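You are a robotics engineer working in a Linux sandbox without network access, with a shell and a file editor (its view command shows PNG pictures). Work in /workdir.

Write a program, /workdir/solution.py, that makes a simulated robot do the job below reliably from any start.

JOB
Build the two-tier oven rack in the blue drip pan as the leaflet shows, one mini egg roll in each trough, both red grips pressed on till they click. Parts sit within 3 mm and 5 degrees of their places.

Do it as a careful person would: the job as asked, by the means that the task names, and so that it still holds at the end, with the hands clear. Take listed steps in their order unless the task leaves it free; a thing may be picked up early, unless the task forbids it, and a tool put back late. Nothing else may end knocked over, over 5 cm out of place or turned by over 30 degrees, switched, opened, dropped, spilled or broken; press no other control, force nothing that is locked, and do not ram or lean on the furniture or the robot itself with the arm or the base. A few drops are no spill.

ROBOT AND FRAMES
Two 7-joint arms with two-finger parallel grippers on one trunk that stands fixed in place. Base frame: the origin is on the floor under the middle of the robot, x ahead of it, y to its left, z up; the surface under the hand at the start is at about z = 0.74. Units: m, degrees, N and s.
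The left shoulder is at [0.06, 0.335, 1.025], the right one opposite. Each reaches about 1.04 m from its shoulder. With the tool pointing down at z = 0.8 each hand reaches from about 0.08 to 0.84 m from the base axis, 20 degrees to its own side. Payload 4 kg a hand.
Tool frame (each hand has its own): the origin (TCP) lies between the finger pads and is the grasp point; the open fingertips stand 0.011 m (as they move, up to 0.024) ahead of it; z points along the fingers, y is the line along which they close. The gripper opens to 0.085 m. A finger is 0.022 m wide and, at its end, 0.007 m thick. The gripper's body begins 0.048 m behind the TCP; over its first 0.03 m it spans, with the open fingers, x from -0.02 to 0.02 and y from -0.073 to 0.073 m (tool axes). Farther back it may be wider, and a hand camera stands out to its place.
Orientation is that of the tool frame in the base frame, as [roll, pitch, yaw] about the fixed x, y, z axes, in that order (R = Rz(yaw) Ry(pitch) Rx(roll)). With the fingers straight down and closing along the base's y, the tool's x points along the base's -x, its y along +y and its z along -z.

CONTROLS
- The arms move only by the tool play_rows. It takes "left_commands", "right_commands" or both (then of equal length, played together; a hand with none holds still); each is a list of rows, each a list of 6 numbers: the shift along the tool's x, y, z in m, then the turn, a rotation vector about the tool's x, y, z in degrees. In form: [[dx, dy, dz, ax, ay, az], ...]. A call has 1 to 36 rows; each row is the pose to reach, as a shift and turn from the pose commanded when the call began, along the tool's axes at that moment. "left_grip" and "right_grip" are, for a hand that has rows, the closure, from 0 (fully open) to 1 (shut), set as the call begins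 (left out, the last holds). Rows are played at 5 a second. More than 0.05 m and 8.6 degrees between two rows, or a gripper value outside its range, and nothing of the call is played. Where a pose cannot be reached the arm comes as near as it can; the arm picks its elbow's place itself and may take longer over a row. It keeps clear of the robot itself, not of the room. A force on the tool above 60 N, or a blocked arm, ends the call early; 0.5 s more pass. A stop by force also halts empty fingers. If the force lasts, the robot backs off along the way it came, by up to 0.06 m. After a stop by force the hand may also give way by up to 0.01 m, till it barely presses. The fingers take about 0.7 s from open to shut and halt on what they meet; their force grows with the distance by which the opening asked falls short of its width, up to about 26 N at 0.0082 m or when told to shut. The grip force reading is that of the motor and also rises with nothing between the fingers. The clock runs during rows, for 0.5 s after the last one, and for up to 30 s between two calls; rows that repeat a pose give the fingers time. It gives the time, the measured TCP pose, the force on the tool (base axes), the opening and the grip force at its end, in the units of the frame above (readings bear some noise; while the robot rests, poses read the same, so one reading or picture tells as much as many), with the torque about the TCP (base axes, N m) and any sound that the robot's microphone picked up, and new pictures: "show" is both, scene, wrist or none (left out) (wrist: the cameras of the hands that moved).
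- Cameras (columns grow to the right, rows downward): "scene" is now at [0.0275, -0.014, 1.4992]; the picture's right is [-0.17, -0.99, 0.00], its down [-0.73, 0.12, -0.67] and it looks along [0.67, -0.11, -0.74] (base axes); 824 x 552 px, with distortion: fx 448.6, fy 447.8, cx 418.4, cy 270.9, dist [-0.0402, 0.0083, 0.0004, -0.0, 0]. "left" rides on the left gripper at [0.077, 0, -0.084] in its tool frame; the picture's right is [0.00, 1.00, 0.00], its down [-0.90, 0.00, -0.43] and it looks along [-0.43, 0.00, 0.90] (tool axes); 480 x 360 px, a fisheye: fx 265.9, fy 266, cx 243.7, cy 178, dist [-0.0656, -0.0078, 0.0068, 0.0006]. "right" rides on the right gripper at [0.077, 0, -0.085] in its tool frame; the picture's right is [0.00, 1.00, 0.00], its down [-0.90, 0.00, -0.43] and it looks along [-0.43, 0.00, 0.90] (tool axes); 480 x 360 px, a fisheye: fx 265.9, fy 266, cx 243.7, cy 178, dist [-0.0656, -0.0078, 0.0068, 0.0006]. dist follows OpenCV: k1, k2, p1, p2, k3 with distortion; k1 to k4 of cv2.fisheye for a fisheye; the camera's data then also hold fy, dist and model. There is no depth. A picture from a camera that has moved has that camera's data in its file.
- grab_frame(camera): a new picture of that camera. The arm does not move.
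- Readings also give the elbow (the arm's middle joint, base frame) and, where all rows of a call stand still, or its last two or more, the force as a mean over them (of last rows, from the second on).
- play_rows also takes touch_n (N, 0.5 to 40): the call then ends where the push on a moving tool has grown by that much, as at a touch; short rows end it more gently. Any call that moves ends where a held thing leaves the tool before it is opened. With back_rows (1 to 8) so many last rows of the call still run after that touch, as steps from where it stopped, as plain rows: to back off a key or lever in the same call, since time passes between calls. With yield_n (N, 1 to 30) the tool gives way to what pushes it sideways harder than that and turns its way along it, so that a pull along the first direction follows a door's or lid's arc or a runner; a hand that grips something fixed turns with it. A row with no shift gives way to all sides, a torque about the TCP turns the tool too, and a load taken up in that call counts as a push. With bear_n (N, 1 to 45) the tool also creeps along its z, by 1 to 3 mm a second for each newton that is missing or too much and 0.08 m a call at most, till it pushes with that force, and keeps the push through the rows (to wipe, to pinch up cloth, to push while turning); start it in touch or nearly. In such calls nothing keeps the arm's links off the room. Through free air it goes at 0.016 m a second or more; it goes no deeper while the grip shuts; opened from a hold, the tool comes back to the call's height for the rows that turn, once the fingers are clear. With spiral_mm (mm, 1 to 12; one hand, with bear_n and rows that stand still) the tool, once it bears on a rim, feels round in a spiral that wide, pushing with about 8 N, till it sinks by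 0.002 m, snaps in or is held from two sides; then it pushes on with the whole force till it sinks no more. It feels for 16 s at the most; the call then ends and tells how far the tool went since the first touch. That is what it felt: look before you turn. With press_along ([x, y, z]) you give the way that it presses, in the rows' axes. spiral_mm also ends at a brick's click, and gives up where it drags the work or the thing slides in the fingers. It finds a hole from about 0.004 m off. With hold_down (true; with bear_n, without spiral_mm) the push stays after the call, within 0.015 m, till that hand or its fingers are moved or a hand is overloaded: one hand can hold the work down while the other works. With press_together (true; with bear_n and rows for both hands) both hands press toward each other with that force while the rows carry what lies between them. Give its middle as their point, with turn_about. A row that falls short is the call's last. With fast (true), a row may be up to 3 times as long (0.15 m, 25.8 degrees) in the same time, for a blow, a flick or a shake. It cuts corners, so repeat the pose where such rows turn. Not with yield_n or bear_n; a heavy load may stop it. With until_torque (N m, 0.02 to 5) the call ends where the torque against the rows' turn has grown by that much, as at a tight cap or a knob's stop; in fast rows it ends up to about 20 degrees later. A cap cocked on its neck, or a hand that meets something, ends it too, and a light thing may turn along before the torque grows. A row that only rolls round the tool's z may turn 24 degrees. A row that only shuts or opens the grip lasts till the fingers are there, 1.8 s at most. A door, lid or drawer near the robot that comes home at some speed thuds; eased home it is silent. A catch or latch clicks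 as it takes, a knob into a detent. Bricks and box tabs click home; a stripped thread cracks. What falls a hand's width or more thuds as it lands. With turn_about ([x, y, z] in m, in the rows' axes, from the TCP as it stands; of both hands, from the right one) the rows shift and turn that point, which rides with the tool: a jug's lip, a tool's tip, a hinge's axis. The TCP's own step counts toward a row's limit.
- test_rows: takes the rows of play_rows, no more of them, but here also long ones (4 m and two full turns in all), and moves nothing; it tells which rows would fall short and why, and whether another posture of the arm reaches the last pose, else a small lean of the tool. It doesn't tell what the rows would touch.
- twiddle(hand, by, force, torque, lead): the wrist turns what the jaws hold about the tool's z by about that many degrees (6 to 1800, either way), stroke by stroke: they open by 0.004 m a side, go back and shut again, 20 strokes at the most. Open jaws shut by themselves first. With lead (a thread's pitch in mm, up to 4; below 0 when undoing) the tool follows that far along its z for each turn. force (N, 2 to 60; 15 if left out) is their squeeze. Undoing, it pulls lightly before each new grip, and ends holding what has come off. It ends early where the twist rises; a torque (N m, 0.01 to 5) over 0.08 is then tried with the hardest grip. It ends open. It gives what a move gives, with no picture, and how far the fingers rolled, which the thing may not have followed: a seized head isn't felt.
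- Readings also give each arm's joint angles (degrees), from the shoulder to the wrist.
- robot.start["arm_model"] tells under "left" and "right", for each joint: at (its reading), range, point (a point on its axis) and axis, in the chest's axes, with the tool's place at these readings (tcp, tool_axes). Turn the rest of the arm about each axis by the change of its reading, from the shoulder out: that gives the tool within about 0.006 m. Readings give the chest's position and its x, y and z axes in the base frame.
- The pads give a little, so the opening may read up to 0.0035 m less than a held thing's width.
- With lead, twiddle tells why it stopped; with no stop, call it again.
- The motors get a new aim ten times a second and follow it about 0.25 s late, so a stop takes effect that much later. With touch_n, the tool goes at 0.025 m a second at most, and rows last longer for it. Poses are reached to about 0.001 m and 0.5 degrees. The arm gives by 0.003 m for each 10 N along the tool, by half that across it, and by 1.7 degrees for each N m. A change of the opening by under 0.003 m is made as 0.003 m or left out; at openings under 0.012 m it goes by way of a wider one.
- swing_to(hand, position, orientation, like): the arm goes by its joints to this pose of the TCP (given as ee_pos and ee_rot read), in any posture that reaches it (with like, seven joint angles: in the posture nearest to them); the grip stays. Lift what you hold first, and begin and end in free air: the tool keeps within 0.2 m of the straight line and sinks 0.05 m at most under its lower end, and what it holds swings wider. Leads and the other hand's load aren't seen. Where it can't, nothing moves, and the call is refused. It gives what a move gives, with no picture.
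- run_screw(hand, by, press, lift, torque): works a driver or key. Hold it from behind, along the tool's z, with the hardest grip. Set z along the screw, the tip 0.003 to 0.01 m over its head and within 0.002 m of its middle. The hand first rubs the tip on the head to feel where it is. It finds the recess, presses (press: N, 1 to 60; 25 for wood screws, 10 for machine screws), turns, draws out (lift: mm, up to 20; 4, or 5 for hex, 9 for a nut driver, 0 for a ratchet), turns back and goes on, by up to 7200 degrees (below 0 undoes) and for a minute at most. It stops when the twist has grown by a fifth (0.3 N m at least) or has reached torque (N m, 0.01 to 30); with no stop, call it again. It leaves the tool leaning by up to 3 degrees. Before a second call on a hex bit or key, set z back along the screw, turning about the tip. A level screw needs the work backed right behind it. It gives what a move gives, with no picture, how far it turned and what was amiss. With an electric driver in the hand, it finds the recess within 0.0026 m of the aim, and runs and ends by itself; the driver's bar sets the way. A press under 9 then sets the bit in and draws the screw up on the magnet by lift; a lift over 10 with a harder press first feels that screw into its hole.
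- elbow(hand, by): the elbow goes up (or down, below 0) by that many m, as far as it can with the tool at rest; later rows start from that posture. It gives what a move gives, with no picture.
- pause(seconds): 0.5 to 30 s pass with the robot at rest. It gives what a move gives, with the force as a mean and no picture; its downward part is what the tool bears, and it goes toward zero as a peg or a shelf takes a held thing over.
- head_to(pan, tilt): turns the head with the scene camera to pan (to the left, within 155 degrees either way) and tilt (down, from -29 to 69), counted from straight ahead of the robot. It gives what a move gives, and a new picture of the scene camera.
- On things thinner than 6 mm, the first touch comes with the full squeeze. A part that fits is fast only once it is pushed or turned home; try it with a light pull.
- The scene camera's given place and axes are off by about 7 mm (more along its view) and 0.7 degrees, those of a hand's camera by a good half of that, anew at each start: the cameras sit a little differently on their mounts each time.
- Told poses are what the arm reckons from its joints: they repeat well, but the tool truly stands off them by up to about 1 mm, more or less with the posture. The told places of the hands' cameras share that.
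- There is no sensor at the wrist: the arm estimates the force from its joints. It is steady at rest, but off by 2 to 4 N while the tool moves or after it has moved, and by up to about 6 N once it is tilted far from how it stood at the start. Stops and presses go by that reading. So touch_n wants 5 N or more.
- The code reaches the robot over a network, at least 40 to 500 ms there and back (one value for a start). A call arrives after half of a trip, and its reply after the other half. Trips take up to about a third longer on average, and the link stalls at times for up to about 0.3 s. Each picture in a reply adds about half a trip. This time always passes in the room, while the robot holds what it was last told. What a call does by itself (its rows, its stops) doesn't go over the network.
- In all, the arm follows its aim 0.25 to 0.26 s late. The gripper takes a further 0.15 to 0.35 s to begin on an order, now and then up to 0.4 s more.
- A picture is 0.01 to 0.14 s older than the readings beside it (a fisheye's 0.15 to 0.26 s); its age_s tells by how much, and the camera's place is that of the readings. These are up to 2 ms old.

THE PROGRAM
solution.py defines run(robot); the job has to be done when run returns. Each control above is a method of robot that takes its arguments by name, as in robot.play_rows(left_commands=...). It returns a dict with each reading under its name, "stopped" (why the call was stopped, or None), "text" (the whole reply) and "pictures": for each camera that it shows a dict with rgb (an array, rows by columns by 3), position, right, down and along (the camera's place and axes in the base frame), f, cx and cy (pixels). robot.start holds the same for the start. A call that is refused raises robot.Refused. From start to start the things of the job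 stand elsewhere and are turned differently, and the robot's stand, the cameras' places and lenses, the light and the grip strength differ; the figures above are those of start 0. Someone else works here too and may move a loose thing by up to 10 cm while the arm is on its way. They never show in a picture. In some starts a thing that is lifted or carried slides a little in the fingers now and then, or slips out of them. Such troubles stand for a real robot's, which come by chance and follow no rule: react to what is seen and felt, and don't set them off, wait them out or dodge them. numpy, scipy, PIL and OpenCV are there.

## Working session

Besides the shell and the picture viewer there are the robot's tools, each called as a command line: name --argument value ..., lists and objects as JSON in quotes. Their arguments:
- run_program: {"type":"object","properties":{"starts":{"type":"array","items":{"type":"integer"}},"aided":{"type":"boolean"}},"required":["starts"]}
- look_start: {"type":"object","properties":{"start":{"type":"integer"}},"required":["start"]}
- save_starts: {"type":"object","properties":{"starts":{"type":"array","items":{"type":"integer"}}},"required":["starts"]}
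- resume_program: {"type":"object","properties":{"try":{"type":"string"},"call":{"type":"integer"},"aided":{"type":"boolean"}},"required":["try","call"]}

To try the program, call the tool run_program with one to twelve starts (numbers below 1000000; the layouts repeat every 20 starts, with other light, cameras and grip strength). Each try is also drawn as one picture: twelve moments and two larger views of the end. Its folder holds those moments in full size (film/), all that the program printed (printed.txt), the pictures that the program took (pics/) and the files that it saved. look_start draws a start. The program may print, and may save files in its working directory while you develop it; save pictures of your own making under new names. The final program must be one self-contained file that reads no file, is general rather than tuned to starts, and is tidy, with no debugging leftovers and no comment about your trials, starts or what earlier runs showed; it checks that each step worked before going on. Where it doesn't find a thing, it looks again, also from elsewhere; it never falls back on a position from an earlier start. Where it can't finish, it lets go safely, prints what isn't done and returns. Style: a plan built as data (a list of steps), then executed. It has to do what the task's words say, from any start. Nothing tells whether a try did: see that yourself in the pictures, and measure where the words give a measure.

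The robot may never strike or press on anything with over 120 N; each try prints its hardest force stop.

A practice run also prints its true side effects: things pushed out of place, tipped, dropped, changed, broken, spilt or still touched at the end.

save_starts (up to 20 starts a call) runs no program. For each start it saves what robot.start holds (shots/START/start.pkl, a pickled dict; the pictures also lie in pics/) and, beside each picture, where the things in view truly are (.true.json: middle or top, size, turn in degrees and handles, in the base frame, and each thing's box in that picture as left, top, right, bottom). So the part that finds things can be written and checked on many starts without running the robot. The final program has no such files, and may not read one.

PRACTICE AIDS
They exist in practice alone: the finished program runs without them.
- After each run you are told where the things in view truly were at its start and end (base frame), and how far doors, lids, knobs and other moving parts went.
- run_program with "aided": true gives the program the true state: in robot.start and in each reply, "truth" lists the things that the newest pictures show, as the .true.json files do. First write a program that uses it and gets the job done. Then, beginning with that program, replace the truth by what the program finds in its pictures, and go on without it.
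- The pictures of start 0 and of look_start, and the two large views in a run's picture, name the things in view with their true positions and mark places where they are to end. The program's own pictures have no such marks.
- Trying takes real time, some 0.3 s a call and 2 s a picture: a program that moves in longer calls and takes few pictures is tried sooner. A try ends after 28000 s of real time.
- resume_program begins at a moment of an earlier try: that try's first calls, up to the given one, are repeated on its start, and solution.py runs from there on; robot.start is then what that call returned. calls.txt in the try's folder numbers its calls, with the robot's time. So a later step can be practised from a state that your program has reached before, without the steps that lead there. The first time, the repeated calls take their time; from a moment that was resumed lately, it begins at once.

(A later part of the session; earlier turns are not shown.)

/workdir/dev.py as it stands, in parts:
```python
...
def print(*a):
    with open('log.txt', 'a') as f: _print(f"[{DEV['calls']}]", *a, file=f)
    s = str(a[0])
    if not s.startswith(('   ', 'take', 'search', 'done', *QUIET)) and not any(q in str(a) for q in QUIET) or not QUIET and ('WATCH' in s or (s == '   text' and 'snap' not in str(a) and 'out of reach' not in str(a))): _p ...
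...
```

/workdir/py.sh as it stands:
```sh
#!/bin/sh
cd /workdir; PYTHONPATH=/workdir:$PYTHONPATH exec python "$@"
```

```bash
cd /workdir && cat > tmp/measure.py <<'E'
"""each line: start | pan x y yaw | racks x y z yaw ; ... | legs x y z ; ... | rolls x y z yaw ; ... | grip x y z yaw   (mm, degrees)"""
import sys, numpy as np
from scipy.optimize import linear_sum_assignment
for line in open(sys.argv[1]):
    if not line.strip(): continue
    n,pan,*groups=line.split('|'); px,py,pw=map(float,pan.split()); a=np.radians(pw)
    R=np.array([[np.cos(a),np.sin(a)],[-np.sin(a),np.cos(a)]])
    goals=[[(0,0,767),(0,0,838)],[(x,y,793) for x in(100,-100) for y in(58,-58)],[(x,0,z) for x in(-66,-22,22,66) for z in(769,841)],[(100,0,858),(-100,0,858)]]
    out=[]
    for name,g,G,turn in zip(('racks','legs','rolls','grip'),groups,goals,(0,None,90,0)):
        P=np.array([list(map(float,p.split())) for p in g.split(';')])
        L=np.c_[(P[:,:2]-(px,py))@R.T,P[:,2]]; D=np.linalg.norm(L[:,None]-np.array(G),axis=2); i,j=linear_sum_assignment(D)
        ang=0 if turn is None else abs((P[:,3]-pw-turn+90)%180-90).max()
        out.append(f'{name} {len(P)}: {D[i,j].max():.1f} mm {ang:.0f} deg')
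    print(n,*out,sep='  ')
E
cat > tmp/ends.txt <<'E'
80|626 -146 -76|626 -146 767 -76;626 -147 838 -76|594 -257 793;546 -63 793;658 -35 793;706 -229 793|643 -210 769 14;631 -168 769 14;620 -125 769 14;609 -83 769 14;631 -169 841 14;621 -126 841 14;641 -211 841 14;611 -83 841 14|602 -50 858 -76
81|633 -178 -99|633 -178 767 -98;633 -178 838 82|561 -268 793;590 -71 793;705 -87 793;676 -285 793|642 -112 841 -8;629 -200 769 -8;636 -156 769 -8;641 -113 769 -8;630 -199 841 -8;636 -156 841 -8;623 -243 841 -8;623 -243 769 -8|619 -277 858 82
82|465 -221 -90|466 -222 767 -90;466 -222 838 90|408 -321 793;408 -121 793;525 -122 793;524 -322 793|466 -288 769 0;466 -244 769 0;466 -200 769 0;466 -156 769 0;466 -243 841 0;465 -199 841 0;466 -287 841 0;466 -156 841 0|466 -322 858 -90
83|541 -193 -94|541 -193 767 86;541 -194 838 -94|477 -290 793;490 -90 793;605 -97 793;593 -297 793|537 -260 841 -4;537 -259 769 -4;542 -171 769 -4;544 -127 769 -4;539 -216 841 -4;543 -173 841 -4;544 -129 841 -4;539 -215 769 -4|535 -294 858 86
84|676 -161 -91|677 -162 767 89;677 -162 838 89|617 -261 793;621 -61 793;737 -63 793;733 -263 793|678 -96 841 -1;676 -183 769 -1;677 -139 769 -1;678 -96 769 -1;676 -184 841 -1;677 -140 841 -1;675 -228 841 -1;676 -227 769 -1|675 -262 858 -91
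85|653 -139 -86|654 -139 767 -86;654 -139 838 -86|604 -243 793;588 -44 793;704 -35 793;719 -234 793|659 -205 769 4;656 -161 769 4;652 -118 769 4;649 -74 769 4;656 -162 841 4;653 -118 841 4;658 -206 841 4;648 -74 841 4|661 -239 858 -86
E
./py.sh tmp/measure.py tmp/ends.txt
```

```text
80  racks 2: 1.0 mm 0 deg  legs 4: 0.5 mm 0 deg  rolls 8: 1.7 mm 0 deg  grip 1: 1.0 mm 0 deg
81  racks 2: 0.0 mm 1 deg  legs 4: 1.6 mm 0 deg  rolls 8: 2.3 mm 1 deg  grip 1: 1.7 mm 1 deg
82  racks 2: 1.4 mm 0 deg  legs 4: 2.2 mm 0 deg  rolls 8: 1.4 mm 0 deg  grip 1: 1.4 mm 0 deg
83  racks 2: 1.0 mm 0 deg  legs 4: 1.5 mm 0 deg  rolls 8: 2.4 mm 0 deg  grip 1: 1.6 mm 0 deg
84  racks 2: 1.4 mm 0 deg  legs 4: 1.6 mm 0 deg  rolls 8: 1.3 mm 0 deg  grip 1: 1.3 mm 0 deg
85  racks 2: 1.0 mm 0 deg  legs 4: 1.9 mm 0 deg  rolls 8: 1.8 mm 0 deg  grip 1: 1.1 mm 0 deg
```

run_program --starts '[86,87,88,89,90,91]'

```text
start 86: the program ran to its end; ended at 972 s after 438 calls; force stops 0; side effects: none; picture: runs/065_start86/film.png
truly, at the start (base frame, m): blue drip pan middle [0.687, -0.332, 0.749], turned 87.0 degrees; black lower rack middle [0.516, -0.549, 0.763], turned -85.0 degrees; silver upper rack middle [0.8, -0.602, 0.762], turned 16.0 degrees; rack leg middle [0.477, -0.197, 0.783], turned -78.0 degrees; rack leg middle [0.486, -0.236, 0.783], turned -78.0 degrees; rack leg middle [0.495, -0.275, 0.783], turned -78.0 degrees; rack leg middle [0.503, -0.314, 0.783], turned -78.0 degrees; mini egg roll middle [0.593, 0.094, 0.757], turned -22.0 degrees; mini egg roll middle [0.574, 0.046, 0.757], turned -22.0 degrees; mini egg roll middle [0.555, -0.002, 0.757], turned -22.0 degrees; mini egg roll middle [0.536, -0.051, 0.757], turned -22.0 degrees; mini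 egg roll middle [0.705, 0.05, 0.757], turned -22.0 degrees; mini egg roll middle [0.685, 0.002, 0.757], turned -22.0 degrees; mini egg roll middle [0.666, -0.046, 0.757], turned -22.0 degrees; mini egg roll middle [0.647, -0.095, 0.757], turned -22.0 degrees; red grip middle [0.537, -0.391, 0.748], turned -47.0 degrees
truly, at the end (base frame, m): blue drip pan middle [0.687, -0.332, 0.749], turned 87.0 degrees; black lower rack middle [0.687, -0.331, 0.767], turned -93.0 degrees; silver upper rack middle [0.688, -0.332, 0.838], turned 87.0 degrees; rack leg middle [0.634, -0.229, 0.793], turned -73.0 degrees; rack leg middle [0.741, -0.434, 0.793], turned -63.0 degrees; rack leg middle [0.75, -0.234, 0.793], turned -73.0 degrees; rack leg middle [0.625, -0.429, 0.793], turned -73.0 degrees; mini egg roll middle [0.685, -0.397, 0.841], turned 177.0 degrees; mini egg roll middle [0.684, -0.398, 0.769], turned -3.0 degrees; mini egg roll middle [0.688, -0.31, 0.769], turned -3.0 degrees; mini egg roll middle [0.69, -0.266, 0.769], turned -3.0 degrees; mini egg roll middle [0.687, -0.353, 0.841], turned -3.0 degrees; mini egg roll middle [0.688, -0.309, 0.841], turned -3.0 degrees; mini egg roll middle [0.691, -0.266, 0.841], turned -3.0 degrees; mini egg roll middle [0.686, -0.354, 0.769], turned -3.0 degrees; red grip middle [0.683, -0.432, 0.858], turned 87.0 degrees
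done: find the parts
done: lower rack into the pan
done: centre the lower rack
done: egg roll into the lower trough at -66 mm
done: egg roll into the lower trough at -22 mm
done: egg roll into the lower trough at 22 mm
done: egg roll into the lower trough at 66 mm
done: leg into the socket at 100, 58 mm
done: leg into the socket at -100, 58 mm
done: leg into the socket at -100, -58 mm
done: leg into the socket at 100, -58 mm
done: check the lower tier
done: centre the lower tier
done: upper rack on to the legs
done: red grip on to the tab at -100 mm
red grip on to the tab at 100 mm: the red grip has moved
red grip on to the tab at 100 mm: stopped in row 7 (right hand): the held thing left the tool; the commanded pose is now the measured one
red grip on to the tab at 100 mm: the red grip has slipped out of the hand
done: red grip on to the tab at 100 mm
done: egg roll into the upper trough at -66 mm
done: egg roll into the upper trough at 66 mm
done: egg roll into the upper trough at -22 mm
done: egg roll into the upper trough at 22 mm
done: check the upper tier

start 87: the program ran to its end; ended at 886 s after 408 calls; force stops 0; side effects: none; picture: runs/065_start87/film.png
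truly, at the start (base frame, m): blue drip pan middle [0.601, -0.116, 0.749], turned -91.0 degrees; black lower rack middle [0.454, -0.416, 0.763], turned 100.0 degrees; silver upper rack middle [0.646, -0.366, 0.762], turned -96.0 degrees; rack leg middle [0.417, -0.069, 0.783], turned -75.0 degrees; rack leg middle [0.427, -0.108, 0.783], turned -75.0 degrees; rack leg middle [0.438, -0.146, 0.783], turned -75.0 degrees; rack leg middle [0.449, -0.185, 0.783], turned -75.0 degrees; mini egg roll middle [0.497, 0.267, 0.757], turned -7.0 degrees; mini egg roll middle [0.491, 0.215, 0.757], turned -7.0 degrees; mini egg roll middle [0.485, 0.163, 0.757], turned -7.0 degrees; mini egg roll middle [0.479, 0.112, 0.757], turned -7.0 degrees; mini egg roll middle [0.617, 0.253, 0.757], turned -7.0 degrees; mini egg roll middle [0.611, 0.201, 0.757], turned -7.0 degrees; mini egg roll middle [0.604, 0.149, 0.757], turned -7.0 degrees; mini egg roll middle [0.598, 0.098, 0.757], turned -7.0 degrees; red grip middle [0.428, 0.005, 0.748], turned -159.0 degrees
truly, at the end (base frame, m): blue drip pan middle [0.601, -0.116, 0.749], turned -91.0 degrees; black lower rack middle [0.601, -0.115, 0.767], turned 89.0 degrees; silver upper rack middle [0.601, -0.116, 0.838], turned -91.0 degrees; rack leg middle [0.542, -0.215, 0.793], turned -71.0 degrees; rack leg middle [0.544, -0.015, 0.793], turned -71.0 degrees; rack leg middle [0.66, -0.016, 0.793], turned -81.0 degrees; rack leg middle [0.658, -0.216, 0.793], turned -71.0 degrees; mini egg roll middle [0.6, -0.182, 0.841], turned 179.0 degrees; mini egg roll middle [0.6, -0.181, 0.769], turned 179.0 degrees; mini egg roll middle [0.602, -0.093, 0.769], turned -1.0 degrees; mini egg roll middle [0.603, -0.049, 0.769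], turned -1.0 degrees; mini egg roll middle [0.602, -0.138, 0.841], turned -1.0 degrees; mini egg roll middle [0.603, -0.094, 0.841], turned -1.0 degrees; mini egg roll middle [0.602, -0.05, 0.841], turned -1.0 degrees; mini egg roll middle [0.601, -0.137, 0.769], turned -1.0 degrees; red grip middle [0.6, -0.216, 0.858], turned -91.0 degrees
done: find the parts
done: lower rack into the pan
done: centre the lower rack
done: egg roll into the lower trough at -66 mm
done: egg roll into the lower trough at -22 mm
done: egg roll into the lower trough at 22 mm
done: egg roll into the lower trough at 66 mm
done: leg into the socket at 100, 58 mm
done: leg into the socket at -100, 58 mm
done: leg into the socket at -100, -58 mm
done: leg into the socket at 100, -58 mm
done: check the lower tier
done: centre the lower tier
done: upper rack on to the legs
done: red grip on to the tab at -100 mm
done: red grip on to the tab at 100 mm
done: egg roll into the upper trough at -66 mm
done: egg roll into the upper trough at 66 mm
done: egg roll into the upper trough at -22 mm
done: egg roll into the upper trough at 22 mm
done: check the upper tier

start 88: the program ran to its end; ended at 728 s after 343 calls; force stops 0; side effects: none; picture: runs/065_start88/film.png
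truly, at the start (base frame, m): blue drip pan middle [0.645, -0.128, 0.749], turned -85.0 degrees; black lower rack middle [0.447, -0.421, 0.763], turned -83.0 degrees; silver upper rack middle [0.643, -0.406, 0.762], turned -81.0 degrees; rack leg middle [0.476, -0.012, 0.783], turned -88.0 degrees; rack leg middle [0.477, -0.052, 0.783], turned -88.0 degrees; rack leg middle [0.479, -0.092, 0.783], turned -88.0 degrees; rack leg middle [0.48, -0.132, 0.783], turned -88.0 degrees; mini egg roll middle [0.466, 0.241, 0.757], turned 15.0 degrees; mini egg roll middle [0.479, 0.191, 0.757], turned 15.0 degrees; mini egg roll middle [0.493, 0.141, 0.757], turned 15.0 degrees; mini egg roll middle [0.507, 0.091, 0.757], turned 15.0 degrees; mini egg roll middle [0.581, 0.273, 0.757], turned 15.0 degrees; mini egg roll middle [0.595, 0.223, 0.757], turned 15.0 degrees; mini egg roll middle [0.609, 0.173, 0.757], turned 15.0 degrees; mini egg roll middle [0.622, 0.122, 0.757], turned 15.0 degrees; red grip middle [0.4, -0.026, 0.748], turned -61.0 degrees
truly, at the end (base frame, m): blue drip pan middle [0.645, -0.128, 0.749], turned -85.0 degrees; black lower rack middle [0.645, -0.128, 0.767], turned -85.0 degrees; silver upper rack middle [0.646, -0.128, 0.838], turned -85.0 degrees; rack leg middle [0.597, -0.233, 0.793], turned -85.0 degrees; rack leg middle [0.578, -0.034, 0.793], turned -85.0 degrees; rack leg middle [0.694, -0.023, 0.793], turned -95.0 degrees; rack leg middle [0.713, -0.222, 0.793], turned -85.0 degrees; mini egg roll middle [0.651, -0.194, 0.769], turned 5.0 degrees; mini egg roll middle [0.647, -0.15, 0.769], turned 5.0 degrees; mini egg roll middle [0.643, -0.106, 0.769], turned 5.0 degrees; mini egg roll middle [0.638, -0.063, 0.769],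 turned 5.0 degrees; mini egg roll middle [0.649, -0.151, 0.841], turned 5.0 degrees; mini egg roll middle [0.644, -0.107, 0.841], turned 5.0 degrees; mini egg roll middle [0.652, -0.194, 0.841], turned 5.0 degrees; mini egg roll middle [0.639, -0.063, 0.841], turned 5.0 degrees; red grip middle [0.655, -0.228, 0.858], turned -85.0 degrees
done: find the parts
done: lower rack into the pan
done: centre the lower rack
done: egg roll into the lower trough at -66 mm
done: egg roll into the lower trough at -22 mm
done: egg roll into the lower trough at 22 mm
done: egg roll into the lower trough at 66 mm
done: leg into the socket at 100, 58 mm
done: leg into the socket at -100, 58 mm
done: leg into the socket at -100, -58 mm
done: leg into the socket at 100, -58 mm
done: check the lower tier
done: centre the lower tier
done: upper rack on to the legs
done: red grip on to the tab at -100 mm
done: red grip on to the tab at 100 mm
done: egg roll into the upper trough at -66 mm
done: egg roll into the upper trough at 66 mm
done: egg roll into the upper trough at -22 mm
egg roll into the upper trough at 22 mm: the fingers did not close on the egg roll
done: egg roll into the upper trough at 22 mm
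done: check the upper tier

start 89: the program ran to its end; ended at 844 s after 390 calls; force stops 0; side effects: none; picture: runs/065_start89/film.png
truly, at the start (base frame, m): blue drip pan middle [0.622, -0.18, 0.749], turned -88.0 degrees; black lower rack middle [0.5, -0.506, 0.763], turned -84.0 degrees; silver upper rack middle [0.667, -0.509, 0.762], turned -89.0 degrees; rack leg middle [0.495, -0.141, 0.783], turned -95.0 degrees; rack leg middle [0.491, -0.181, 0.783], turned -95.0 degrees; rack leg middle [0.487, -0.221, 0.783], turned -95.0 degrees; rack leg middle [0.483, -0.26, 0.783], turned -95.0 degrees; mini egg roll middle [0.481, 0.175, 0.757], turned 9.0 degrees; mini egg roll middle [0.489, 0.123, 0.757], turned 9.0 degrees; mini egg roll middle [0.497, 0.072, 0.757], turned 9.0 degrees; mini egg roll middle [0.505, 0.021, 0.757], turned 9.0 degrees; mini egg roll middle [0.6, 0.193, 0.757], turned 9.0 degrees; mini egg roll middle [0.608, 0.142, 0.757], turned 9.0 degrees; mini egg roll middle [0.616, 0.09, 0.757], turned 9.0 degrees; mini egg roll middle [0.624, 0.039, 0.757], turned 9.0 degrees; red grip middle [0.412, -0.154, 0.748], turned -34.0 degrees
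truly, at the end (base frame, m): blue drip pan middle [0.622, -0.18, 0.749], turned -88.0 degrees; black lower rack middle [0.623, -0.18, 0.767], turned -87.0 degrees; silver upper rack middle [0.623, -0.181, 0.838], turned -87.0 degrees; rack leg middle [0.569, -0.283, 0.793], turned -97.0 degrees; rack leg middle [0.561, -0.083, 0.793], turned -98.0 degrees; rack leg middle [0.676, -0.078, 0.793], turned -98.0 degrees; rack leg middle [0.685, -0.278, 0.793], turned -98.0 degrees; mini egg roll middle [0.626, -0.246, 0.769], turned 3.0 degrees; mini egg roll middle [0.624, -0.203, 0.769], turned 3.0 degrees; mini egg roll middle [0.623, -0.159, 0.769], turned 3.0 degrees; mini egg roll middle [0.62, -0.115, 0.769], turned 3.0 degrees; mini egg roll middle [0.625, -0.203, 0.841], turned 3.0 degrees; mini egg roll middle [0.622, -0.159, 0.841], turned 3.0 degrees; mini egg roll middle [0.627, -0.247, 0.841], turned 3.0 degrees; mini egg roll middle [0.619, -0.116, 0.841], turned 3.0 degrees; red grip middle [0.619, -0.081, 0.858], turned -87.0 degrees
done: find the parts
done: lower rack into the pan
done: centre the lower rack
done: egg roll into the lower trough at -66 mm
done: egg roll into the lower trough at -22 mm
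done: egg roll into the lower trough at 22 mm
done: egg roll into the lower trough at 66 mm
done: leg into the socket at 100, 58 mm
done: leg into the socket at -100, 58 mm
done: leg into the socket at -100, -58 mm
done: leg into the socket at 100, -58 mm
done: check the lower tier
done: centre the lower tier
done: upper rack on to the legs
done: red grip on to the tab at -100 mm
done: red grip on to the tab at 100 mm
egg roll into the upper trough at -66 mm: the egg roll is not where it was
done: egg roll into the upper trough at -66 mm
done: egg roll into the upper trough at 66 mm
done: egg roll into the upper trough at -22 mm
done: egg roll into the upper trough at 22 mm
done: check the upper tier

start 90: the program ran to its end; ended at 847 s after 375 calls; force stops 0; side effects: none; picture: runs/065_start90/film.png
truly, at the start (base frame, m): blue drip pan middle [0.588, -0.281, 0.749], turned -98.0 degrees; black lower rack middle [0.424, -0.541, 0.763], turned 85.0 degrees; silver upper rack middle [0.69, -0.562, 0.762], turned -180.0 degrees; rack leg middle [0.425, -0.209, 0.783], turned -83.0 degrees; rack leg middle [0.429, -0.249, 0.783], turned -83.0 degrees; rack leg middle [0.434, -0.289, 0.783], turned -83.0 degrees; rack leg middle [0.438, -0.328, 0.783], turned -83.0 degrees; mini egg roll middle [0.449, 0.148, 0.757], turned -12.0 degrees; mini egg roll middle [0.438, 0.097, 0.757], turned -12.0 degrees; mini egg roll middle [0.426, 0.046, 0.757], turned -12.0 degrees; mini egg roll middle [0.415, -0.005, 0.757], turned -12.0 degrees; mini egg roll middle [0.566, 0.122, 0.757], turned -12.0 degrees; mini egg roll middle [0.555, 0.071, 0.757], turned -12.0 degrees; mini egg roll middle [0.544, 0.021, 0.757], turned -12.0 degrees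; mini egg roll middle [0.533, -0.03, 0.757], turned -12.0 degrees; red grip middle [0.375, -0.391, 0.748], turned 88.0 degrees
truly, at the end (base frame, m): blue drip pan middle [0.589, -0.281, 0.749], turned -98.0 degrees; black lower rack middle [0.589, -0.281, 0.767], turned 82.0 degrees; silver upper rack middle [0.589, -0.282, 0.838], turned -97.0 degrees; rack leg middle [0.518, -0.373, 0.793], turned -88.0 degrees; rack leg middle [0.544, -0.175, 0.793], turned -88.0 degrees; rack leg middle [0.633, -0.388, 0.793], turned -88.0 degrees; rack leg middle [0.659, -0.19, 0.793], turned -88.0 degrees; mini egg roll middle [0.581, -0.348, 0.841], turned -7.0 degrees; mini egg roll middle [0.579, -0.346, 0.769], turned -8.0 degrees; mini egg roll middle [0.592, -0.259, 0.769], turned 172.0 degrees; mini egg roll middle [0.598, -0.216, 0.769], turned -8.0 degrees; mini egg roll middle [0.586, -0.305, 0.841], turned -7.0 degrees; mini egg roll middle [0.591, -0.261, 0.841], turned -7.0 degrees; mini egg roll middle [0.598, -0.217, 0.841], turned -7.0 degrees; mini egg roll middle [0.587, -0.303, 0.769], turned -8.0 degrees; red grip middle [0.602, -0.183, 0.858], turned 83.0 degrees
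done: find the parts
done: lower rack into the pan
done: centre the lower rack
done: egg roll into the lower trough at -66 mm
egg roll into the lower trough at -22 mm: the egg roll is not where it was
done: egg roll into the lower trough at -22 mm
done: egg roll into the lower trough at 22 mm
done: egg roll into the lower trough at 66 mm
done: leg into the socket at 100, 58 mm
done: leg into the socket at -100, 58 mm
done: leg into the socket at -100, -58 mm
done: leg into the socket at 100, -58 mm
done: check the lower tier
done: centre the lower tier
done: upper rack on to the legs
done: red grip on to the tab at -100 mm
done: red grip on to the tab at 100 mm
done: egg roll into the upper trough at -66 mm
done: egg roll into the upper trough at 66 mm
done: egg roll into the upper trough at -22 mm
done: egg roll into the upper trough at 22 mm
done: check the upper tier

start 91: the program ran to its end; ended at 886 s after 401 calls; force stops 0; side effects: none; picture: runs/065_start91/film.png
truly, at the start (base frame, m): blue drip pan middle [0.619, -0.092, 0.749], turned -98.0 degrees; black lower rack middle [0.485, -0.353, 0.763], turned 87.0 degrees; silver upper rack middle [0.658, -0.352, 0.762], turned 87.0 degrees; rack leg middle [0.46, -0.071, 0.783], turned -82.0 degrees; rack leg middle [0.466, -0.111, 0.783], turned -82.0 degrees; rack leg middle [0.472, -0.15, 0.783], turned -82.0 degrees; rack leg middle [0.478, -0.19, 0.783], turned -82.0 degrees; mini egg roll middle [0.509, 0.295, 0.757], turned -3.0 degrees; mini egg roll middle [0.507, 0.243, 0.757], turned -3.0 degrees; mini egg roll middle [0.505, 0.191, 0.757], turned -3.0 degrees; mini egg roll middle [0.502, 0.139, 0.757], turned -3.0 degrees; mini egg roll middle [0.629,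 0.289, 0.757], turned -3.0 degrees; mini egg roll middle [0.627, 0.237, 0.757], turned -3.0 degrees; mini egg roll middle [0.625, 0.185, 0.757], turned -3.0 degrees; mini egg roll middle [0.622, 0.133, 0.757], turned -3.0 degrees; red grip middle [0.37, -0.302, 0.748], turned 39.0 degrees
truly, at the end (base frame, m): blue drip pan middle [0.619, -0.092, 0.749], turned -98.0 degrees; black lower rack middle [0.619, -0.092, 0.767], turned 81.0 degrees; silver upper rack middle [0.619, -0.092, 0.838], turned 81.0 degrees; rack leg middle [0.547, -0.182, 0.793], turned -78.0 degrees; rack leg middle [0.577, 0.016, 0.793], turned -79.0 degrees; rack leg middle [0.691, -0.001, 0.793], turned -98.0 degrees; rack leg middle [0.662, -0.199, 0.793], turned -79.0 degrees; mini egg roll middle [0.609, -0.157, 0.841], turned 171.0 degrees; mini egg roll middle [0.617, -0.113, 0.769], turned -9.0 degrees; mini egg roll middle [0.622, -0.069, 0.769], turned -9.0 degrees; mini egg roll middle [0.629, -0.026, 0.769], turned -9.0 degrees; mini egg roll middle [0.616, -0.113, 0.841], turned -9.0 degrees; mini egg roll middle [0.623, -0.07, 0.841], turned -9.0 degrees; mini egg roll middle [0.63, -0.027, 0.841], turned -9.0 degrees; mini egg roll middle [0.609, -0.156, 0.769], turned 171.0 degrees; red grip middle [0.634, 0.007, 0.858], turned -99.0 degrees
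done: find the parts
done: lower rack into the pan
done: centre the lower rack
done: egg roll into the lower trough at -66 mm
done: egg roll into the lower trough at -22 mm
done: egg roll into the lower trough at 22 mm
done: egg roll into the lower trough at 66 mm
done: leg into the socket at 100, 58 mm
done: leg into the socket at -100, 58 mm
done: leg into the socket at -100, -58 mm
done: leg into the socket at 100, -58 mm
done: check the lower tier
done: centre the lower tier
done: upper rack on to the legs
done: red grip on to the tab at -100 mm
done: red grip on to the tab at 100 mm
done: egg roll into the upper trough at -66 mm
done: egg roll into the upper trough at 66 mm
done: egg roll into the upper trough at -22 mm
done: egg roll into the upper trough at 22 mm
check the upper tier: out of place: egg roll into the upper trough at 66 mm
done: egg roll into the upper trough at 66 mm
done: check the upper tier
```

```bash
cd /workdir && cp solution.py tmp/solution_v65.py && cat > tmp/ends2.txt <<'E'
86|687 -332 87|687 -331 767 -93;688 -332 838 87|634 -229 793;741 -434 793;750 -234 793;625 -429 793|685 -397 841 177;684 -398 769 -3;688 -310 769 -3;690 -266 769 -3;687 -353 841 -3;688 -309 841 -3;691 -266 841 -3;686 -354 769 -3|683 -432 858 87
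87|601 -116 -91|601 -115 767 89;601 -116 838 -91|542 -215 793;544 -15 793;660 -16 793;658 -216 793|600 -182 841 179;600 -181 769 179;602 -93 769 -1;603 -49 769 -1;602 -138 841 -1;603 -94 841 -1;602 -50 841 -1;601 -137 769 -1|600 -216 858 -91
88|645 -128 -85|645 -128 767 -85;646 -128 838 -85|597 -233 793;578 -34 793;694 -23 793;713 -222 793|651 -194 769 5;647 -150 769 5;643 -106 769 5;638 -63 769 5;649 -151 841 5;644 -107 841 5;652 -194 841 5;639 -63 841 5|655 -228 858 -85
89|622 -180 -88|623 -180 767 -87;623 -181 838 -87|569 -283 793;561 -83 793;676 -78 793;685 -278 793|626 -246 769 3;624 -203 769 3;623 -159 769 3;620 -115 769 3;625 -203 841 3;622 -159 841 3;627 -247 841 3;619 -116 841 3|619 -81 858 -87
90|589 -281 -98|589 -281 767 82;589 -282 838 -97|518 -373 793;544 -175 793;633 -388 793;659 -190 793|581 -348 841 -7;579 -346 769 -8;592 -259 769 172;598 -216 769 -8;586 -305 841 -7;591 -261 841 -7;598 -217 841 -7;587 -303 769 -8|602 -183 858 83
91|619 -92 -98|619 -92 767 81;619 -92 838 81|547 -182 793;577 16 793;691 -1 793;662 -199 793|609 -157 841 171;617 -113 769 -9;622 -69 769 -9;629 -26 769 -9;616 -113 841 -9;623 -70 841 -9;630 -27 841 -9;609 -156 769 171|634 7 858 -99
E
./py.sh tmp/measure.py tmp/ends2.txt; ./py.sh - <<'E'
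import cv2,glob,numpy as np
ims=[]
for s in range(80,92):
    f=sorted(glob.glob(f'runs/06[45]_start{s}/film/11_*.png'))[0]; im=cv2.imread(f)
    hsv=cv2.cvtColor(im,cv2.COLOR_BGR2HSV); m=((hsv[...,0]<4)|(hsv[...,0]>176))&(hsv[...,1]>170)&(hsv[...,2]>110)
    ys,xs=np.nonzero(m); cx,cy=int((np.percentile(xs,3)+np.percentile(xs,97))/2),int(np.median(ys))+15
    c=cv2.getRectSubPix(im,(200,150),(cx,cy)); c=cv2.resize(c,None,fx=2,fy=2,interpolation=cv2.INTER_CUBIC)
    cv2.putText(c,str(s),(5,25),0,.8,(0,255,255),2); ims.append(c)
cv2.imwrite('tmp/ends.png',np.vstack([np.hstack(ims[i:i+4]) for i in (0,4,8)])); print(im.shape)
E
```

```text
86  racks 2: 1.0 mm 0 deg  legs 4: 1.6 mm 0 deg  rolls 8: 1.7 mm 0 deg  grip 1: 1.2 mm 0 deg
87  racks 2: 1.0 mm 0 deg  legs 4: 1.3 mm 0 deg  rolls 8: 1.6 mm 0 deg  grip 1: 0.7 mm 0 deg
88  racks 2: 1.0 mm 0 deg  legs 4: 1.6 mm 0 deg  rolls 8: 2.3 mm 0 deg  grip 1: 1.3 mm 0 deg
89  racks 2: 1.4 mm 1 deg  legs 4: 1.8 mm 0 deg  rolls 8: 2.9 mm 1 deg  grip 1: 1.1 mm 1 deg
90  racks 2: 1.0 mm 1 deg  legs 4: 1.8 mm 0 deg  rolls 8: 2.2 mm 1 deg  grip 1: 1.4 mm 1 deg
91  racks 2: 0.0 mm 1 deg  legs 4: 1.8 mm 0 deg  rolls 8: 1.8 mm 1 deg  grip 1: 1.1 mm 1 deg
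(400, 640, 3)
```

View /workdir/tmp/ends.png

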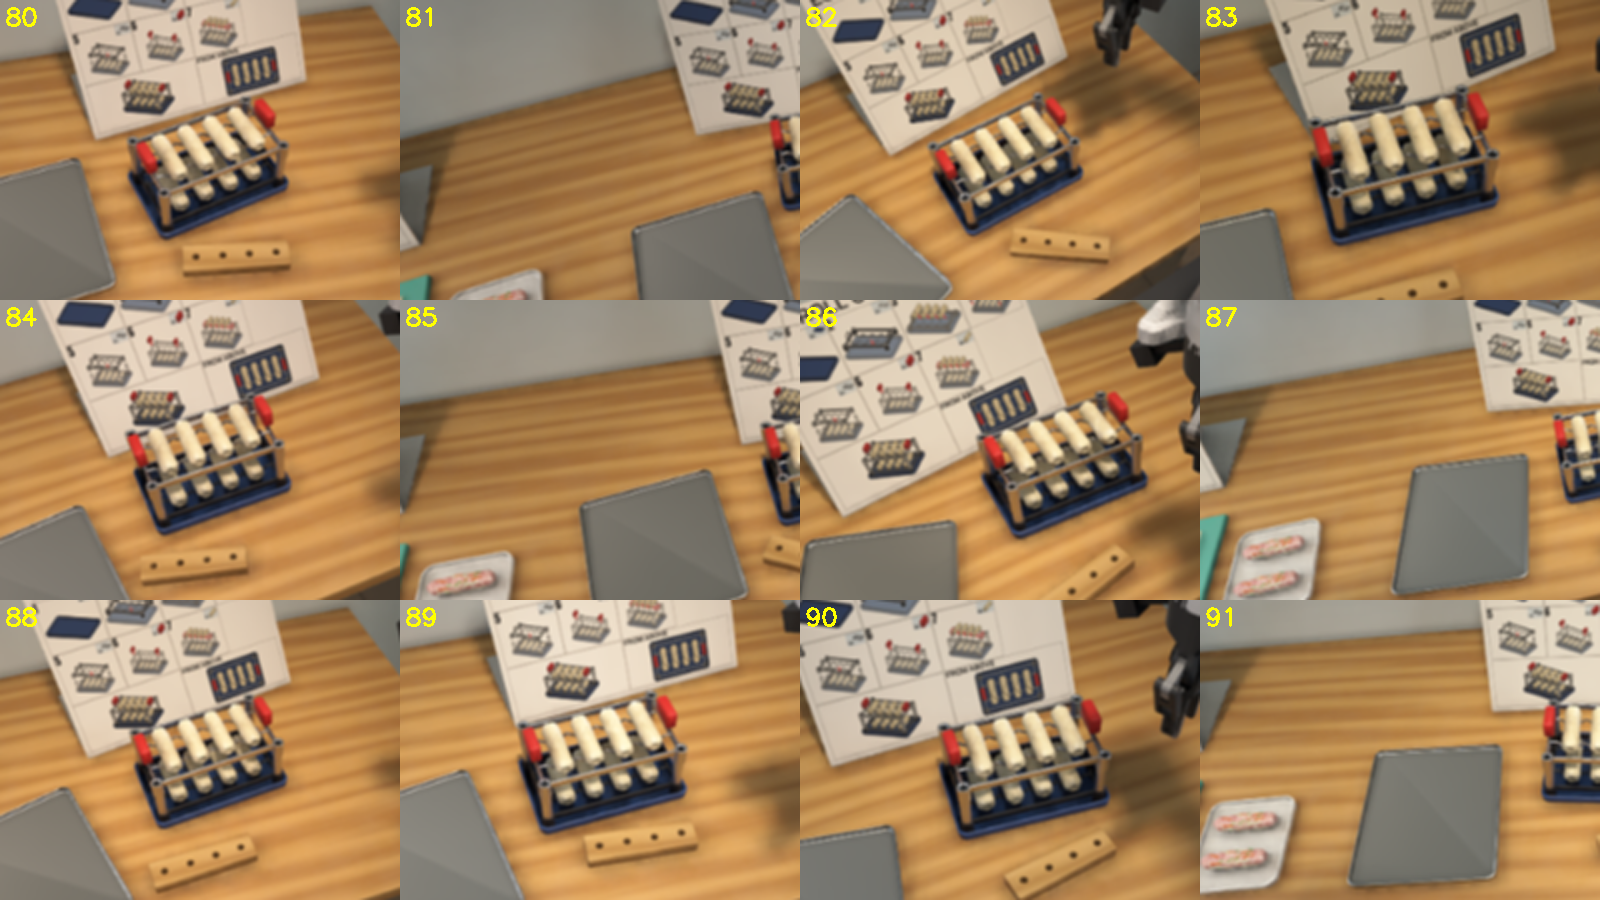

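```bash
cd /workdir && cmp solution.py tmp/solution_v65.py && echo "same as tested" && wc -l solution.py && ls -d runs/06[45]_start* && ls runs/064_start81/ runs/064_start81/film && python3 - <<'E'
from PIL import Image, ImageDraw
import glob
ims=[]
for s in (81,85,87,91):
    f=sorted(glob.glob(f'runs/06[45]_start{s}/film/11_*.png'))[0]
    im=Image.open(f).convert('RGB'); print(s,f,im.size)
    im=im.resize((im.width*3//2,im.height*3//2),Image.LANCZOS)
    ImageDraw.Draw(im).text((8,8),f'start {s}',fill=(255,255,0))
    ims.append(im)
w,h=ims[0].size
o=Image.new('RGB',(2*w,2*h))
for i,im in enumerate(ims): o.paste(im,((i%2)*w,(i//2)*h))
o.save('tmp/ends_b.png')
E
```

```text
same as tested
1600 solution.py
runs/064_start80
runs/064_start81
runs/064_start82
runs/064_start83
runs/064_start84
runs/064_start85
runs/065_start86
runs/065_start87
runs/065_start88
runs/065_start89
runs/065_start90
runs/065_start91
runs/064_start81/:
calls.txt
film
film.png
pics
printed.txt
solution.py

runs/064_start81/film:
00_0s.png
01_32s.png
02_80s.png
03_108s.png
04_144s.png
05_181s.png
06_251s.png
07_314s.png
08_387s.png
09_485s.png
10_676s.png
11_766s.png
81 runs/064_start81/film/11_766s.png (640, 400)
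85 runs/064_start85/film/11_820s.png (640, 400)
87 runs/065_start87/film/11_886s.png (640, 400)
91 runs/065_start91/film/11_886s.png (640, 400)
```

View /workdir/tmp/ends_b.png

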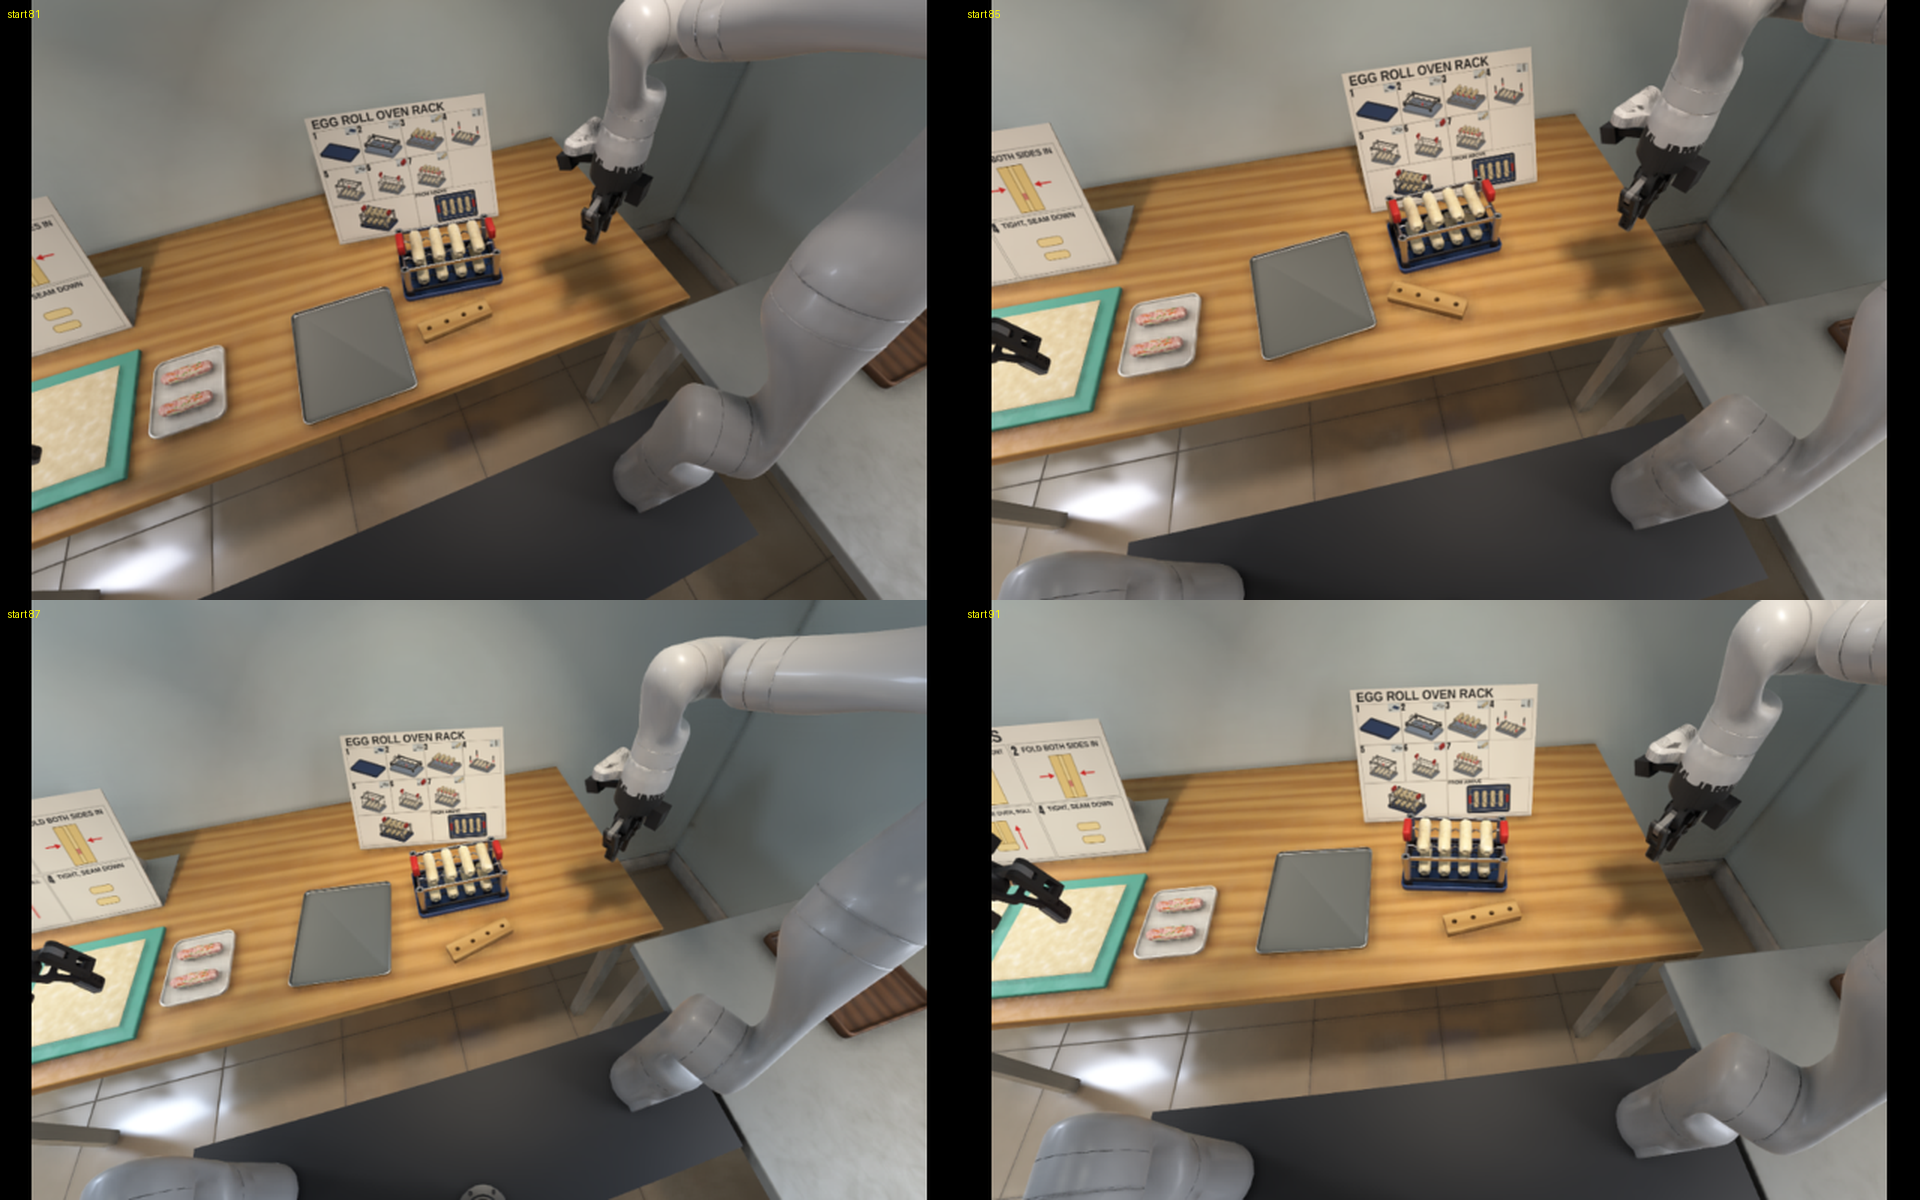

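```bash
cd /workdir && for d in runs/06[45]_start*; do cmp -s solution.py $d/solution.py && s=same || s=DIFFERENT; echo "== $d ($s)"; cat $d/printed.txt | cut -c1-170 | tail -n 12; done; grep -nE "open\(|pickle|truth|imwrite|\.save\(" solution.py | head; ls tmp/ends*.txt && ./py.sh tmp/measure.py tmp/ends*.txt 2>&1 | tail -n 30
```

```text
== runs/064_start80 (same)
done: leg into the socket at 100, -58 mm
done: check the lower tier
done: centre the lower tier
done: upper rack on to the legs
done: red grip on to the tab at -100 mm
red grip on to the tab at 100 mm: the red grip has moved
done: red grip on to the tab at 100 mm
done: egg roll into the upper trough at -66 mm
done: egg roll into the upper trough at 66 mm
done: egg roll into the upper trough at -22 mm
done: egg roll into the upper trough at 22 mm
done: check the upper tier
== runs/064_start81 (same)
done: leg into the socket at -100, -58 mm
done: leg into the socket at 100, -58 mm
done: check the lower tier
done: centre the lower tier
done: upper rack on to the legs
done: red grip on to the tab at -100 mm
done: red grip on to the tab at 100 mm
done: egg roll into the upper trough at -66 mm
done: egg roll into the upper trough at 66 mm
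done: egg roll into the upper trough at -22 mm
done: egg roll into the upper trough at 22 mm
done: check the upper tier
== runs/064_start82 (same)
done: leg into the socket at -100, -58 mm
done: leg into the socket at 100, -58 mm
done: check the lower tier
done: centre the lower tier
done: upper rack on to the legs
done: red grip on to the tab at -100 mm
done: red grip on to the tab at 100 mm
done: egg roll into the upper trough at -66 mm
done: egg roll into the upper trough at 66 mm
done: egg roll into the upper trough at -22 mm
done: egg roll into the upper trough at 22 mm
done: check the upper tier
== runs/064_start83 (same)
done: leg into the socket at -100, -58 mm
done: leg into the socket at 100, -58 mm
done: check the lower tier
done: centre the lower tier
done: upper rack on to the legs
done: red grip on to the tab at -100 mm
done: red grip on to the tab at 100 mm
done: egg roll into the upper trough at -66 mm
done: egg roll into the upper trough at 66 mm
done: egg roll into the upper trough at -22 mm
done: egg roll into the upper trough at 22 mm
done: check the upper tier
== runs/064_start84 (same)
done: leg into the socket at -100, -58 mm
done: leg into the socket at 100, -58 mm
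done: check the lower tier
done: centre the lower tier
done: upper rack on to the legs
done: red grip on to the tab at -100 mm
done: red grip on to the tab at 100 mm
done: egg roll into the upper trough at -66 mm
done: egg roll into the upper trough at 66 mm
done: egg roll into the upper trough at -22 mm
done: egg roll into the upper trough at 22 mm
done: check the upper tier
== runs/064_start85 (same)
done: leg into the socket at 100, -58 mm
done: check the lower tier
done: centre the lower tier
done: upper rack on to the legs
done: red grip on to the tab at -100 mm
done: red grip on to the tab at 100 mm
done: egg roll into the upper trough at -66 mm
done: egg roll into the upper trough at 66 mm
done: egg roll into the upper trough at -22 mm
egg roll into the upper trough at 22 mm: the egg roll sits 2.2 mm off its place, or askew
done: egg roll into the upper trough at 22 mm
done: check the upper tier
== runs/065_start86 (same)
done: centre the lower tier
done: upper rack on to the legs
done: red grip on to the tab at -100 mm
red grip on to the tab at 100 mm: the red grip has moved
red grip on to the tab at 100 mm: stopped in row 7 (right hand): the held thing left the tool; the commanded pose is now the measured one
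red grip on to the tab at 100 mm: the red grip has slipped out of the hand
done: red grip on to the tab at 100 mm
done: egg roll into the upper trough at -66 mm
done: egg roll into the upper trough at 66 mm
done: egg roll into the upper trough at -22 mm
done: egg roll into the upper trough at 22 mm
done: check the upper tier
== runs/065_start87 (same)
done: leg into the socket at -100, -58 mm
done: leg into the socket at 100, -58 mm
done: check the lower tier
done: centre the lower tier
done: upper rack on to the legs
done: red grip on to the tab at -100 mm
done: red grip on to the tab at 100 mm
done: egg roll into the upper trough at -66 mm
done: egg roll into the upper trough at 66 mm
done: egg roll into the upper trough at -22 mm
done: egg roll into the upper trough at 22 mm
done: check the upper tier
== runs/065_start88 (same)
done: leg into the socket at 100, -58 mm
done: check the lower tier
done: centre the lower tier
done: upper rack on to the legs
done: red grip on to the tab at -100 mm
done: red grip on to the tab at 100 mm
done: egg roll into the upper trough at -66 mm
done: egg roll into the upper trough at 66 mm
done: egg roll into the upper trough at -22 mm
egg roll into the upper trough at 22 mm: the fingers did not close on the egg roll
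done: egg roll into the upper trough at 22 mm
done: check the upper tier
== runs/065_start89 (same)
done: leg into the socket at 100, -58 mm
done: check the lower tier
done: centre the lower tier
done: upper rack on to the legs
done: red grip on to the tab at -100 mm
done: red grip on to the tab at 100 mm
egg roll into the upper trough at -66 mm: the egg roll is not where it was
done: egg roll into the upper trough at -66 mm
done: egg roll into the upper trough at 66 mm
done: egg roll into the upper trough at -22 mm
done: egg roll into the upper trough at 22 mm
done: check the upper tier
== runs/065_start90 (same)
done: leg into the socket at -100, -58 mm
done: leg into the socket at 100, -58 mm
done: check the lower tier
done: centre the lower tier
done: upper rack on to the legs
done: red grip on to the tab at -100 mm
done: red grip on to the tab at 100 mm
done: egg roll into the upper trough at -66 mm
done: egg roll into the upper trough at 66 mm
done: egg roll into the upper trough at -22 mm
done: egg roll into the upper trough at 22 mm
done: check the upper tier
== runs/065_start91 (same)
done: check the lower tier
done: centre the lower tier
done: upper rack on to the legs
done: red grip on to the tab at -100 mm
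done: red grip on to the tab at 100 mm
done: egg roll into the upper trough at -66 mm
done: egg roll into the upper trough at 66 mm
done: egg roll into the upper trough at -22 mm
done: egg roll into the upper trough at 22 mm
check the upper tier: out of place: egg roll into the upper trough at 66 mm
done: egg roll into the upper trough at 66 mm
done: check the upper tier
tmp/ends.txt
tmp/ends2.txt
80  racks 2: 1.0 mm 0 deg  legs 4: 0.5 mm 0 deg  rolls 8: 1.7 mm 0 deg  grip 1: 1.0 mm 0 deg
81  racks 2: 0.0 mm 1 deg  legs 4: 1.6 mm 0 deg  rolls 8: 2.3 mm 1 deg  grip 1: 1.7 mm 1 deg
82  racks 2: 1.4 mm 0 deg  legs 4: 2.2 mm 0 deg  rolls 8: 1.4 mm 0 deg  grip 1: 1.4 mm 0 deg
83  racks 2: 1.0 mm 0 deg  legs 4: 1.5 mm 0 deg  rolls 8: 2.4 mm 0 deg  grip 1: 1.6 mm 0 deg
84  racks 2: 1.4 mm 0 deg  legs 4: 1.6 mm 0 deg  rolls 8: 1.3 mm 0 deg  grip 1: 1.3 mm 0 deg
85  racks 2: 1.0 mm 0 deg  legs 4: 1.9 mm 0 deg  rolls 8: 1.8 mm 0 deg  grip 1: 1.1 mm 0 deg
```

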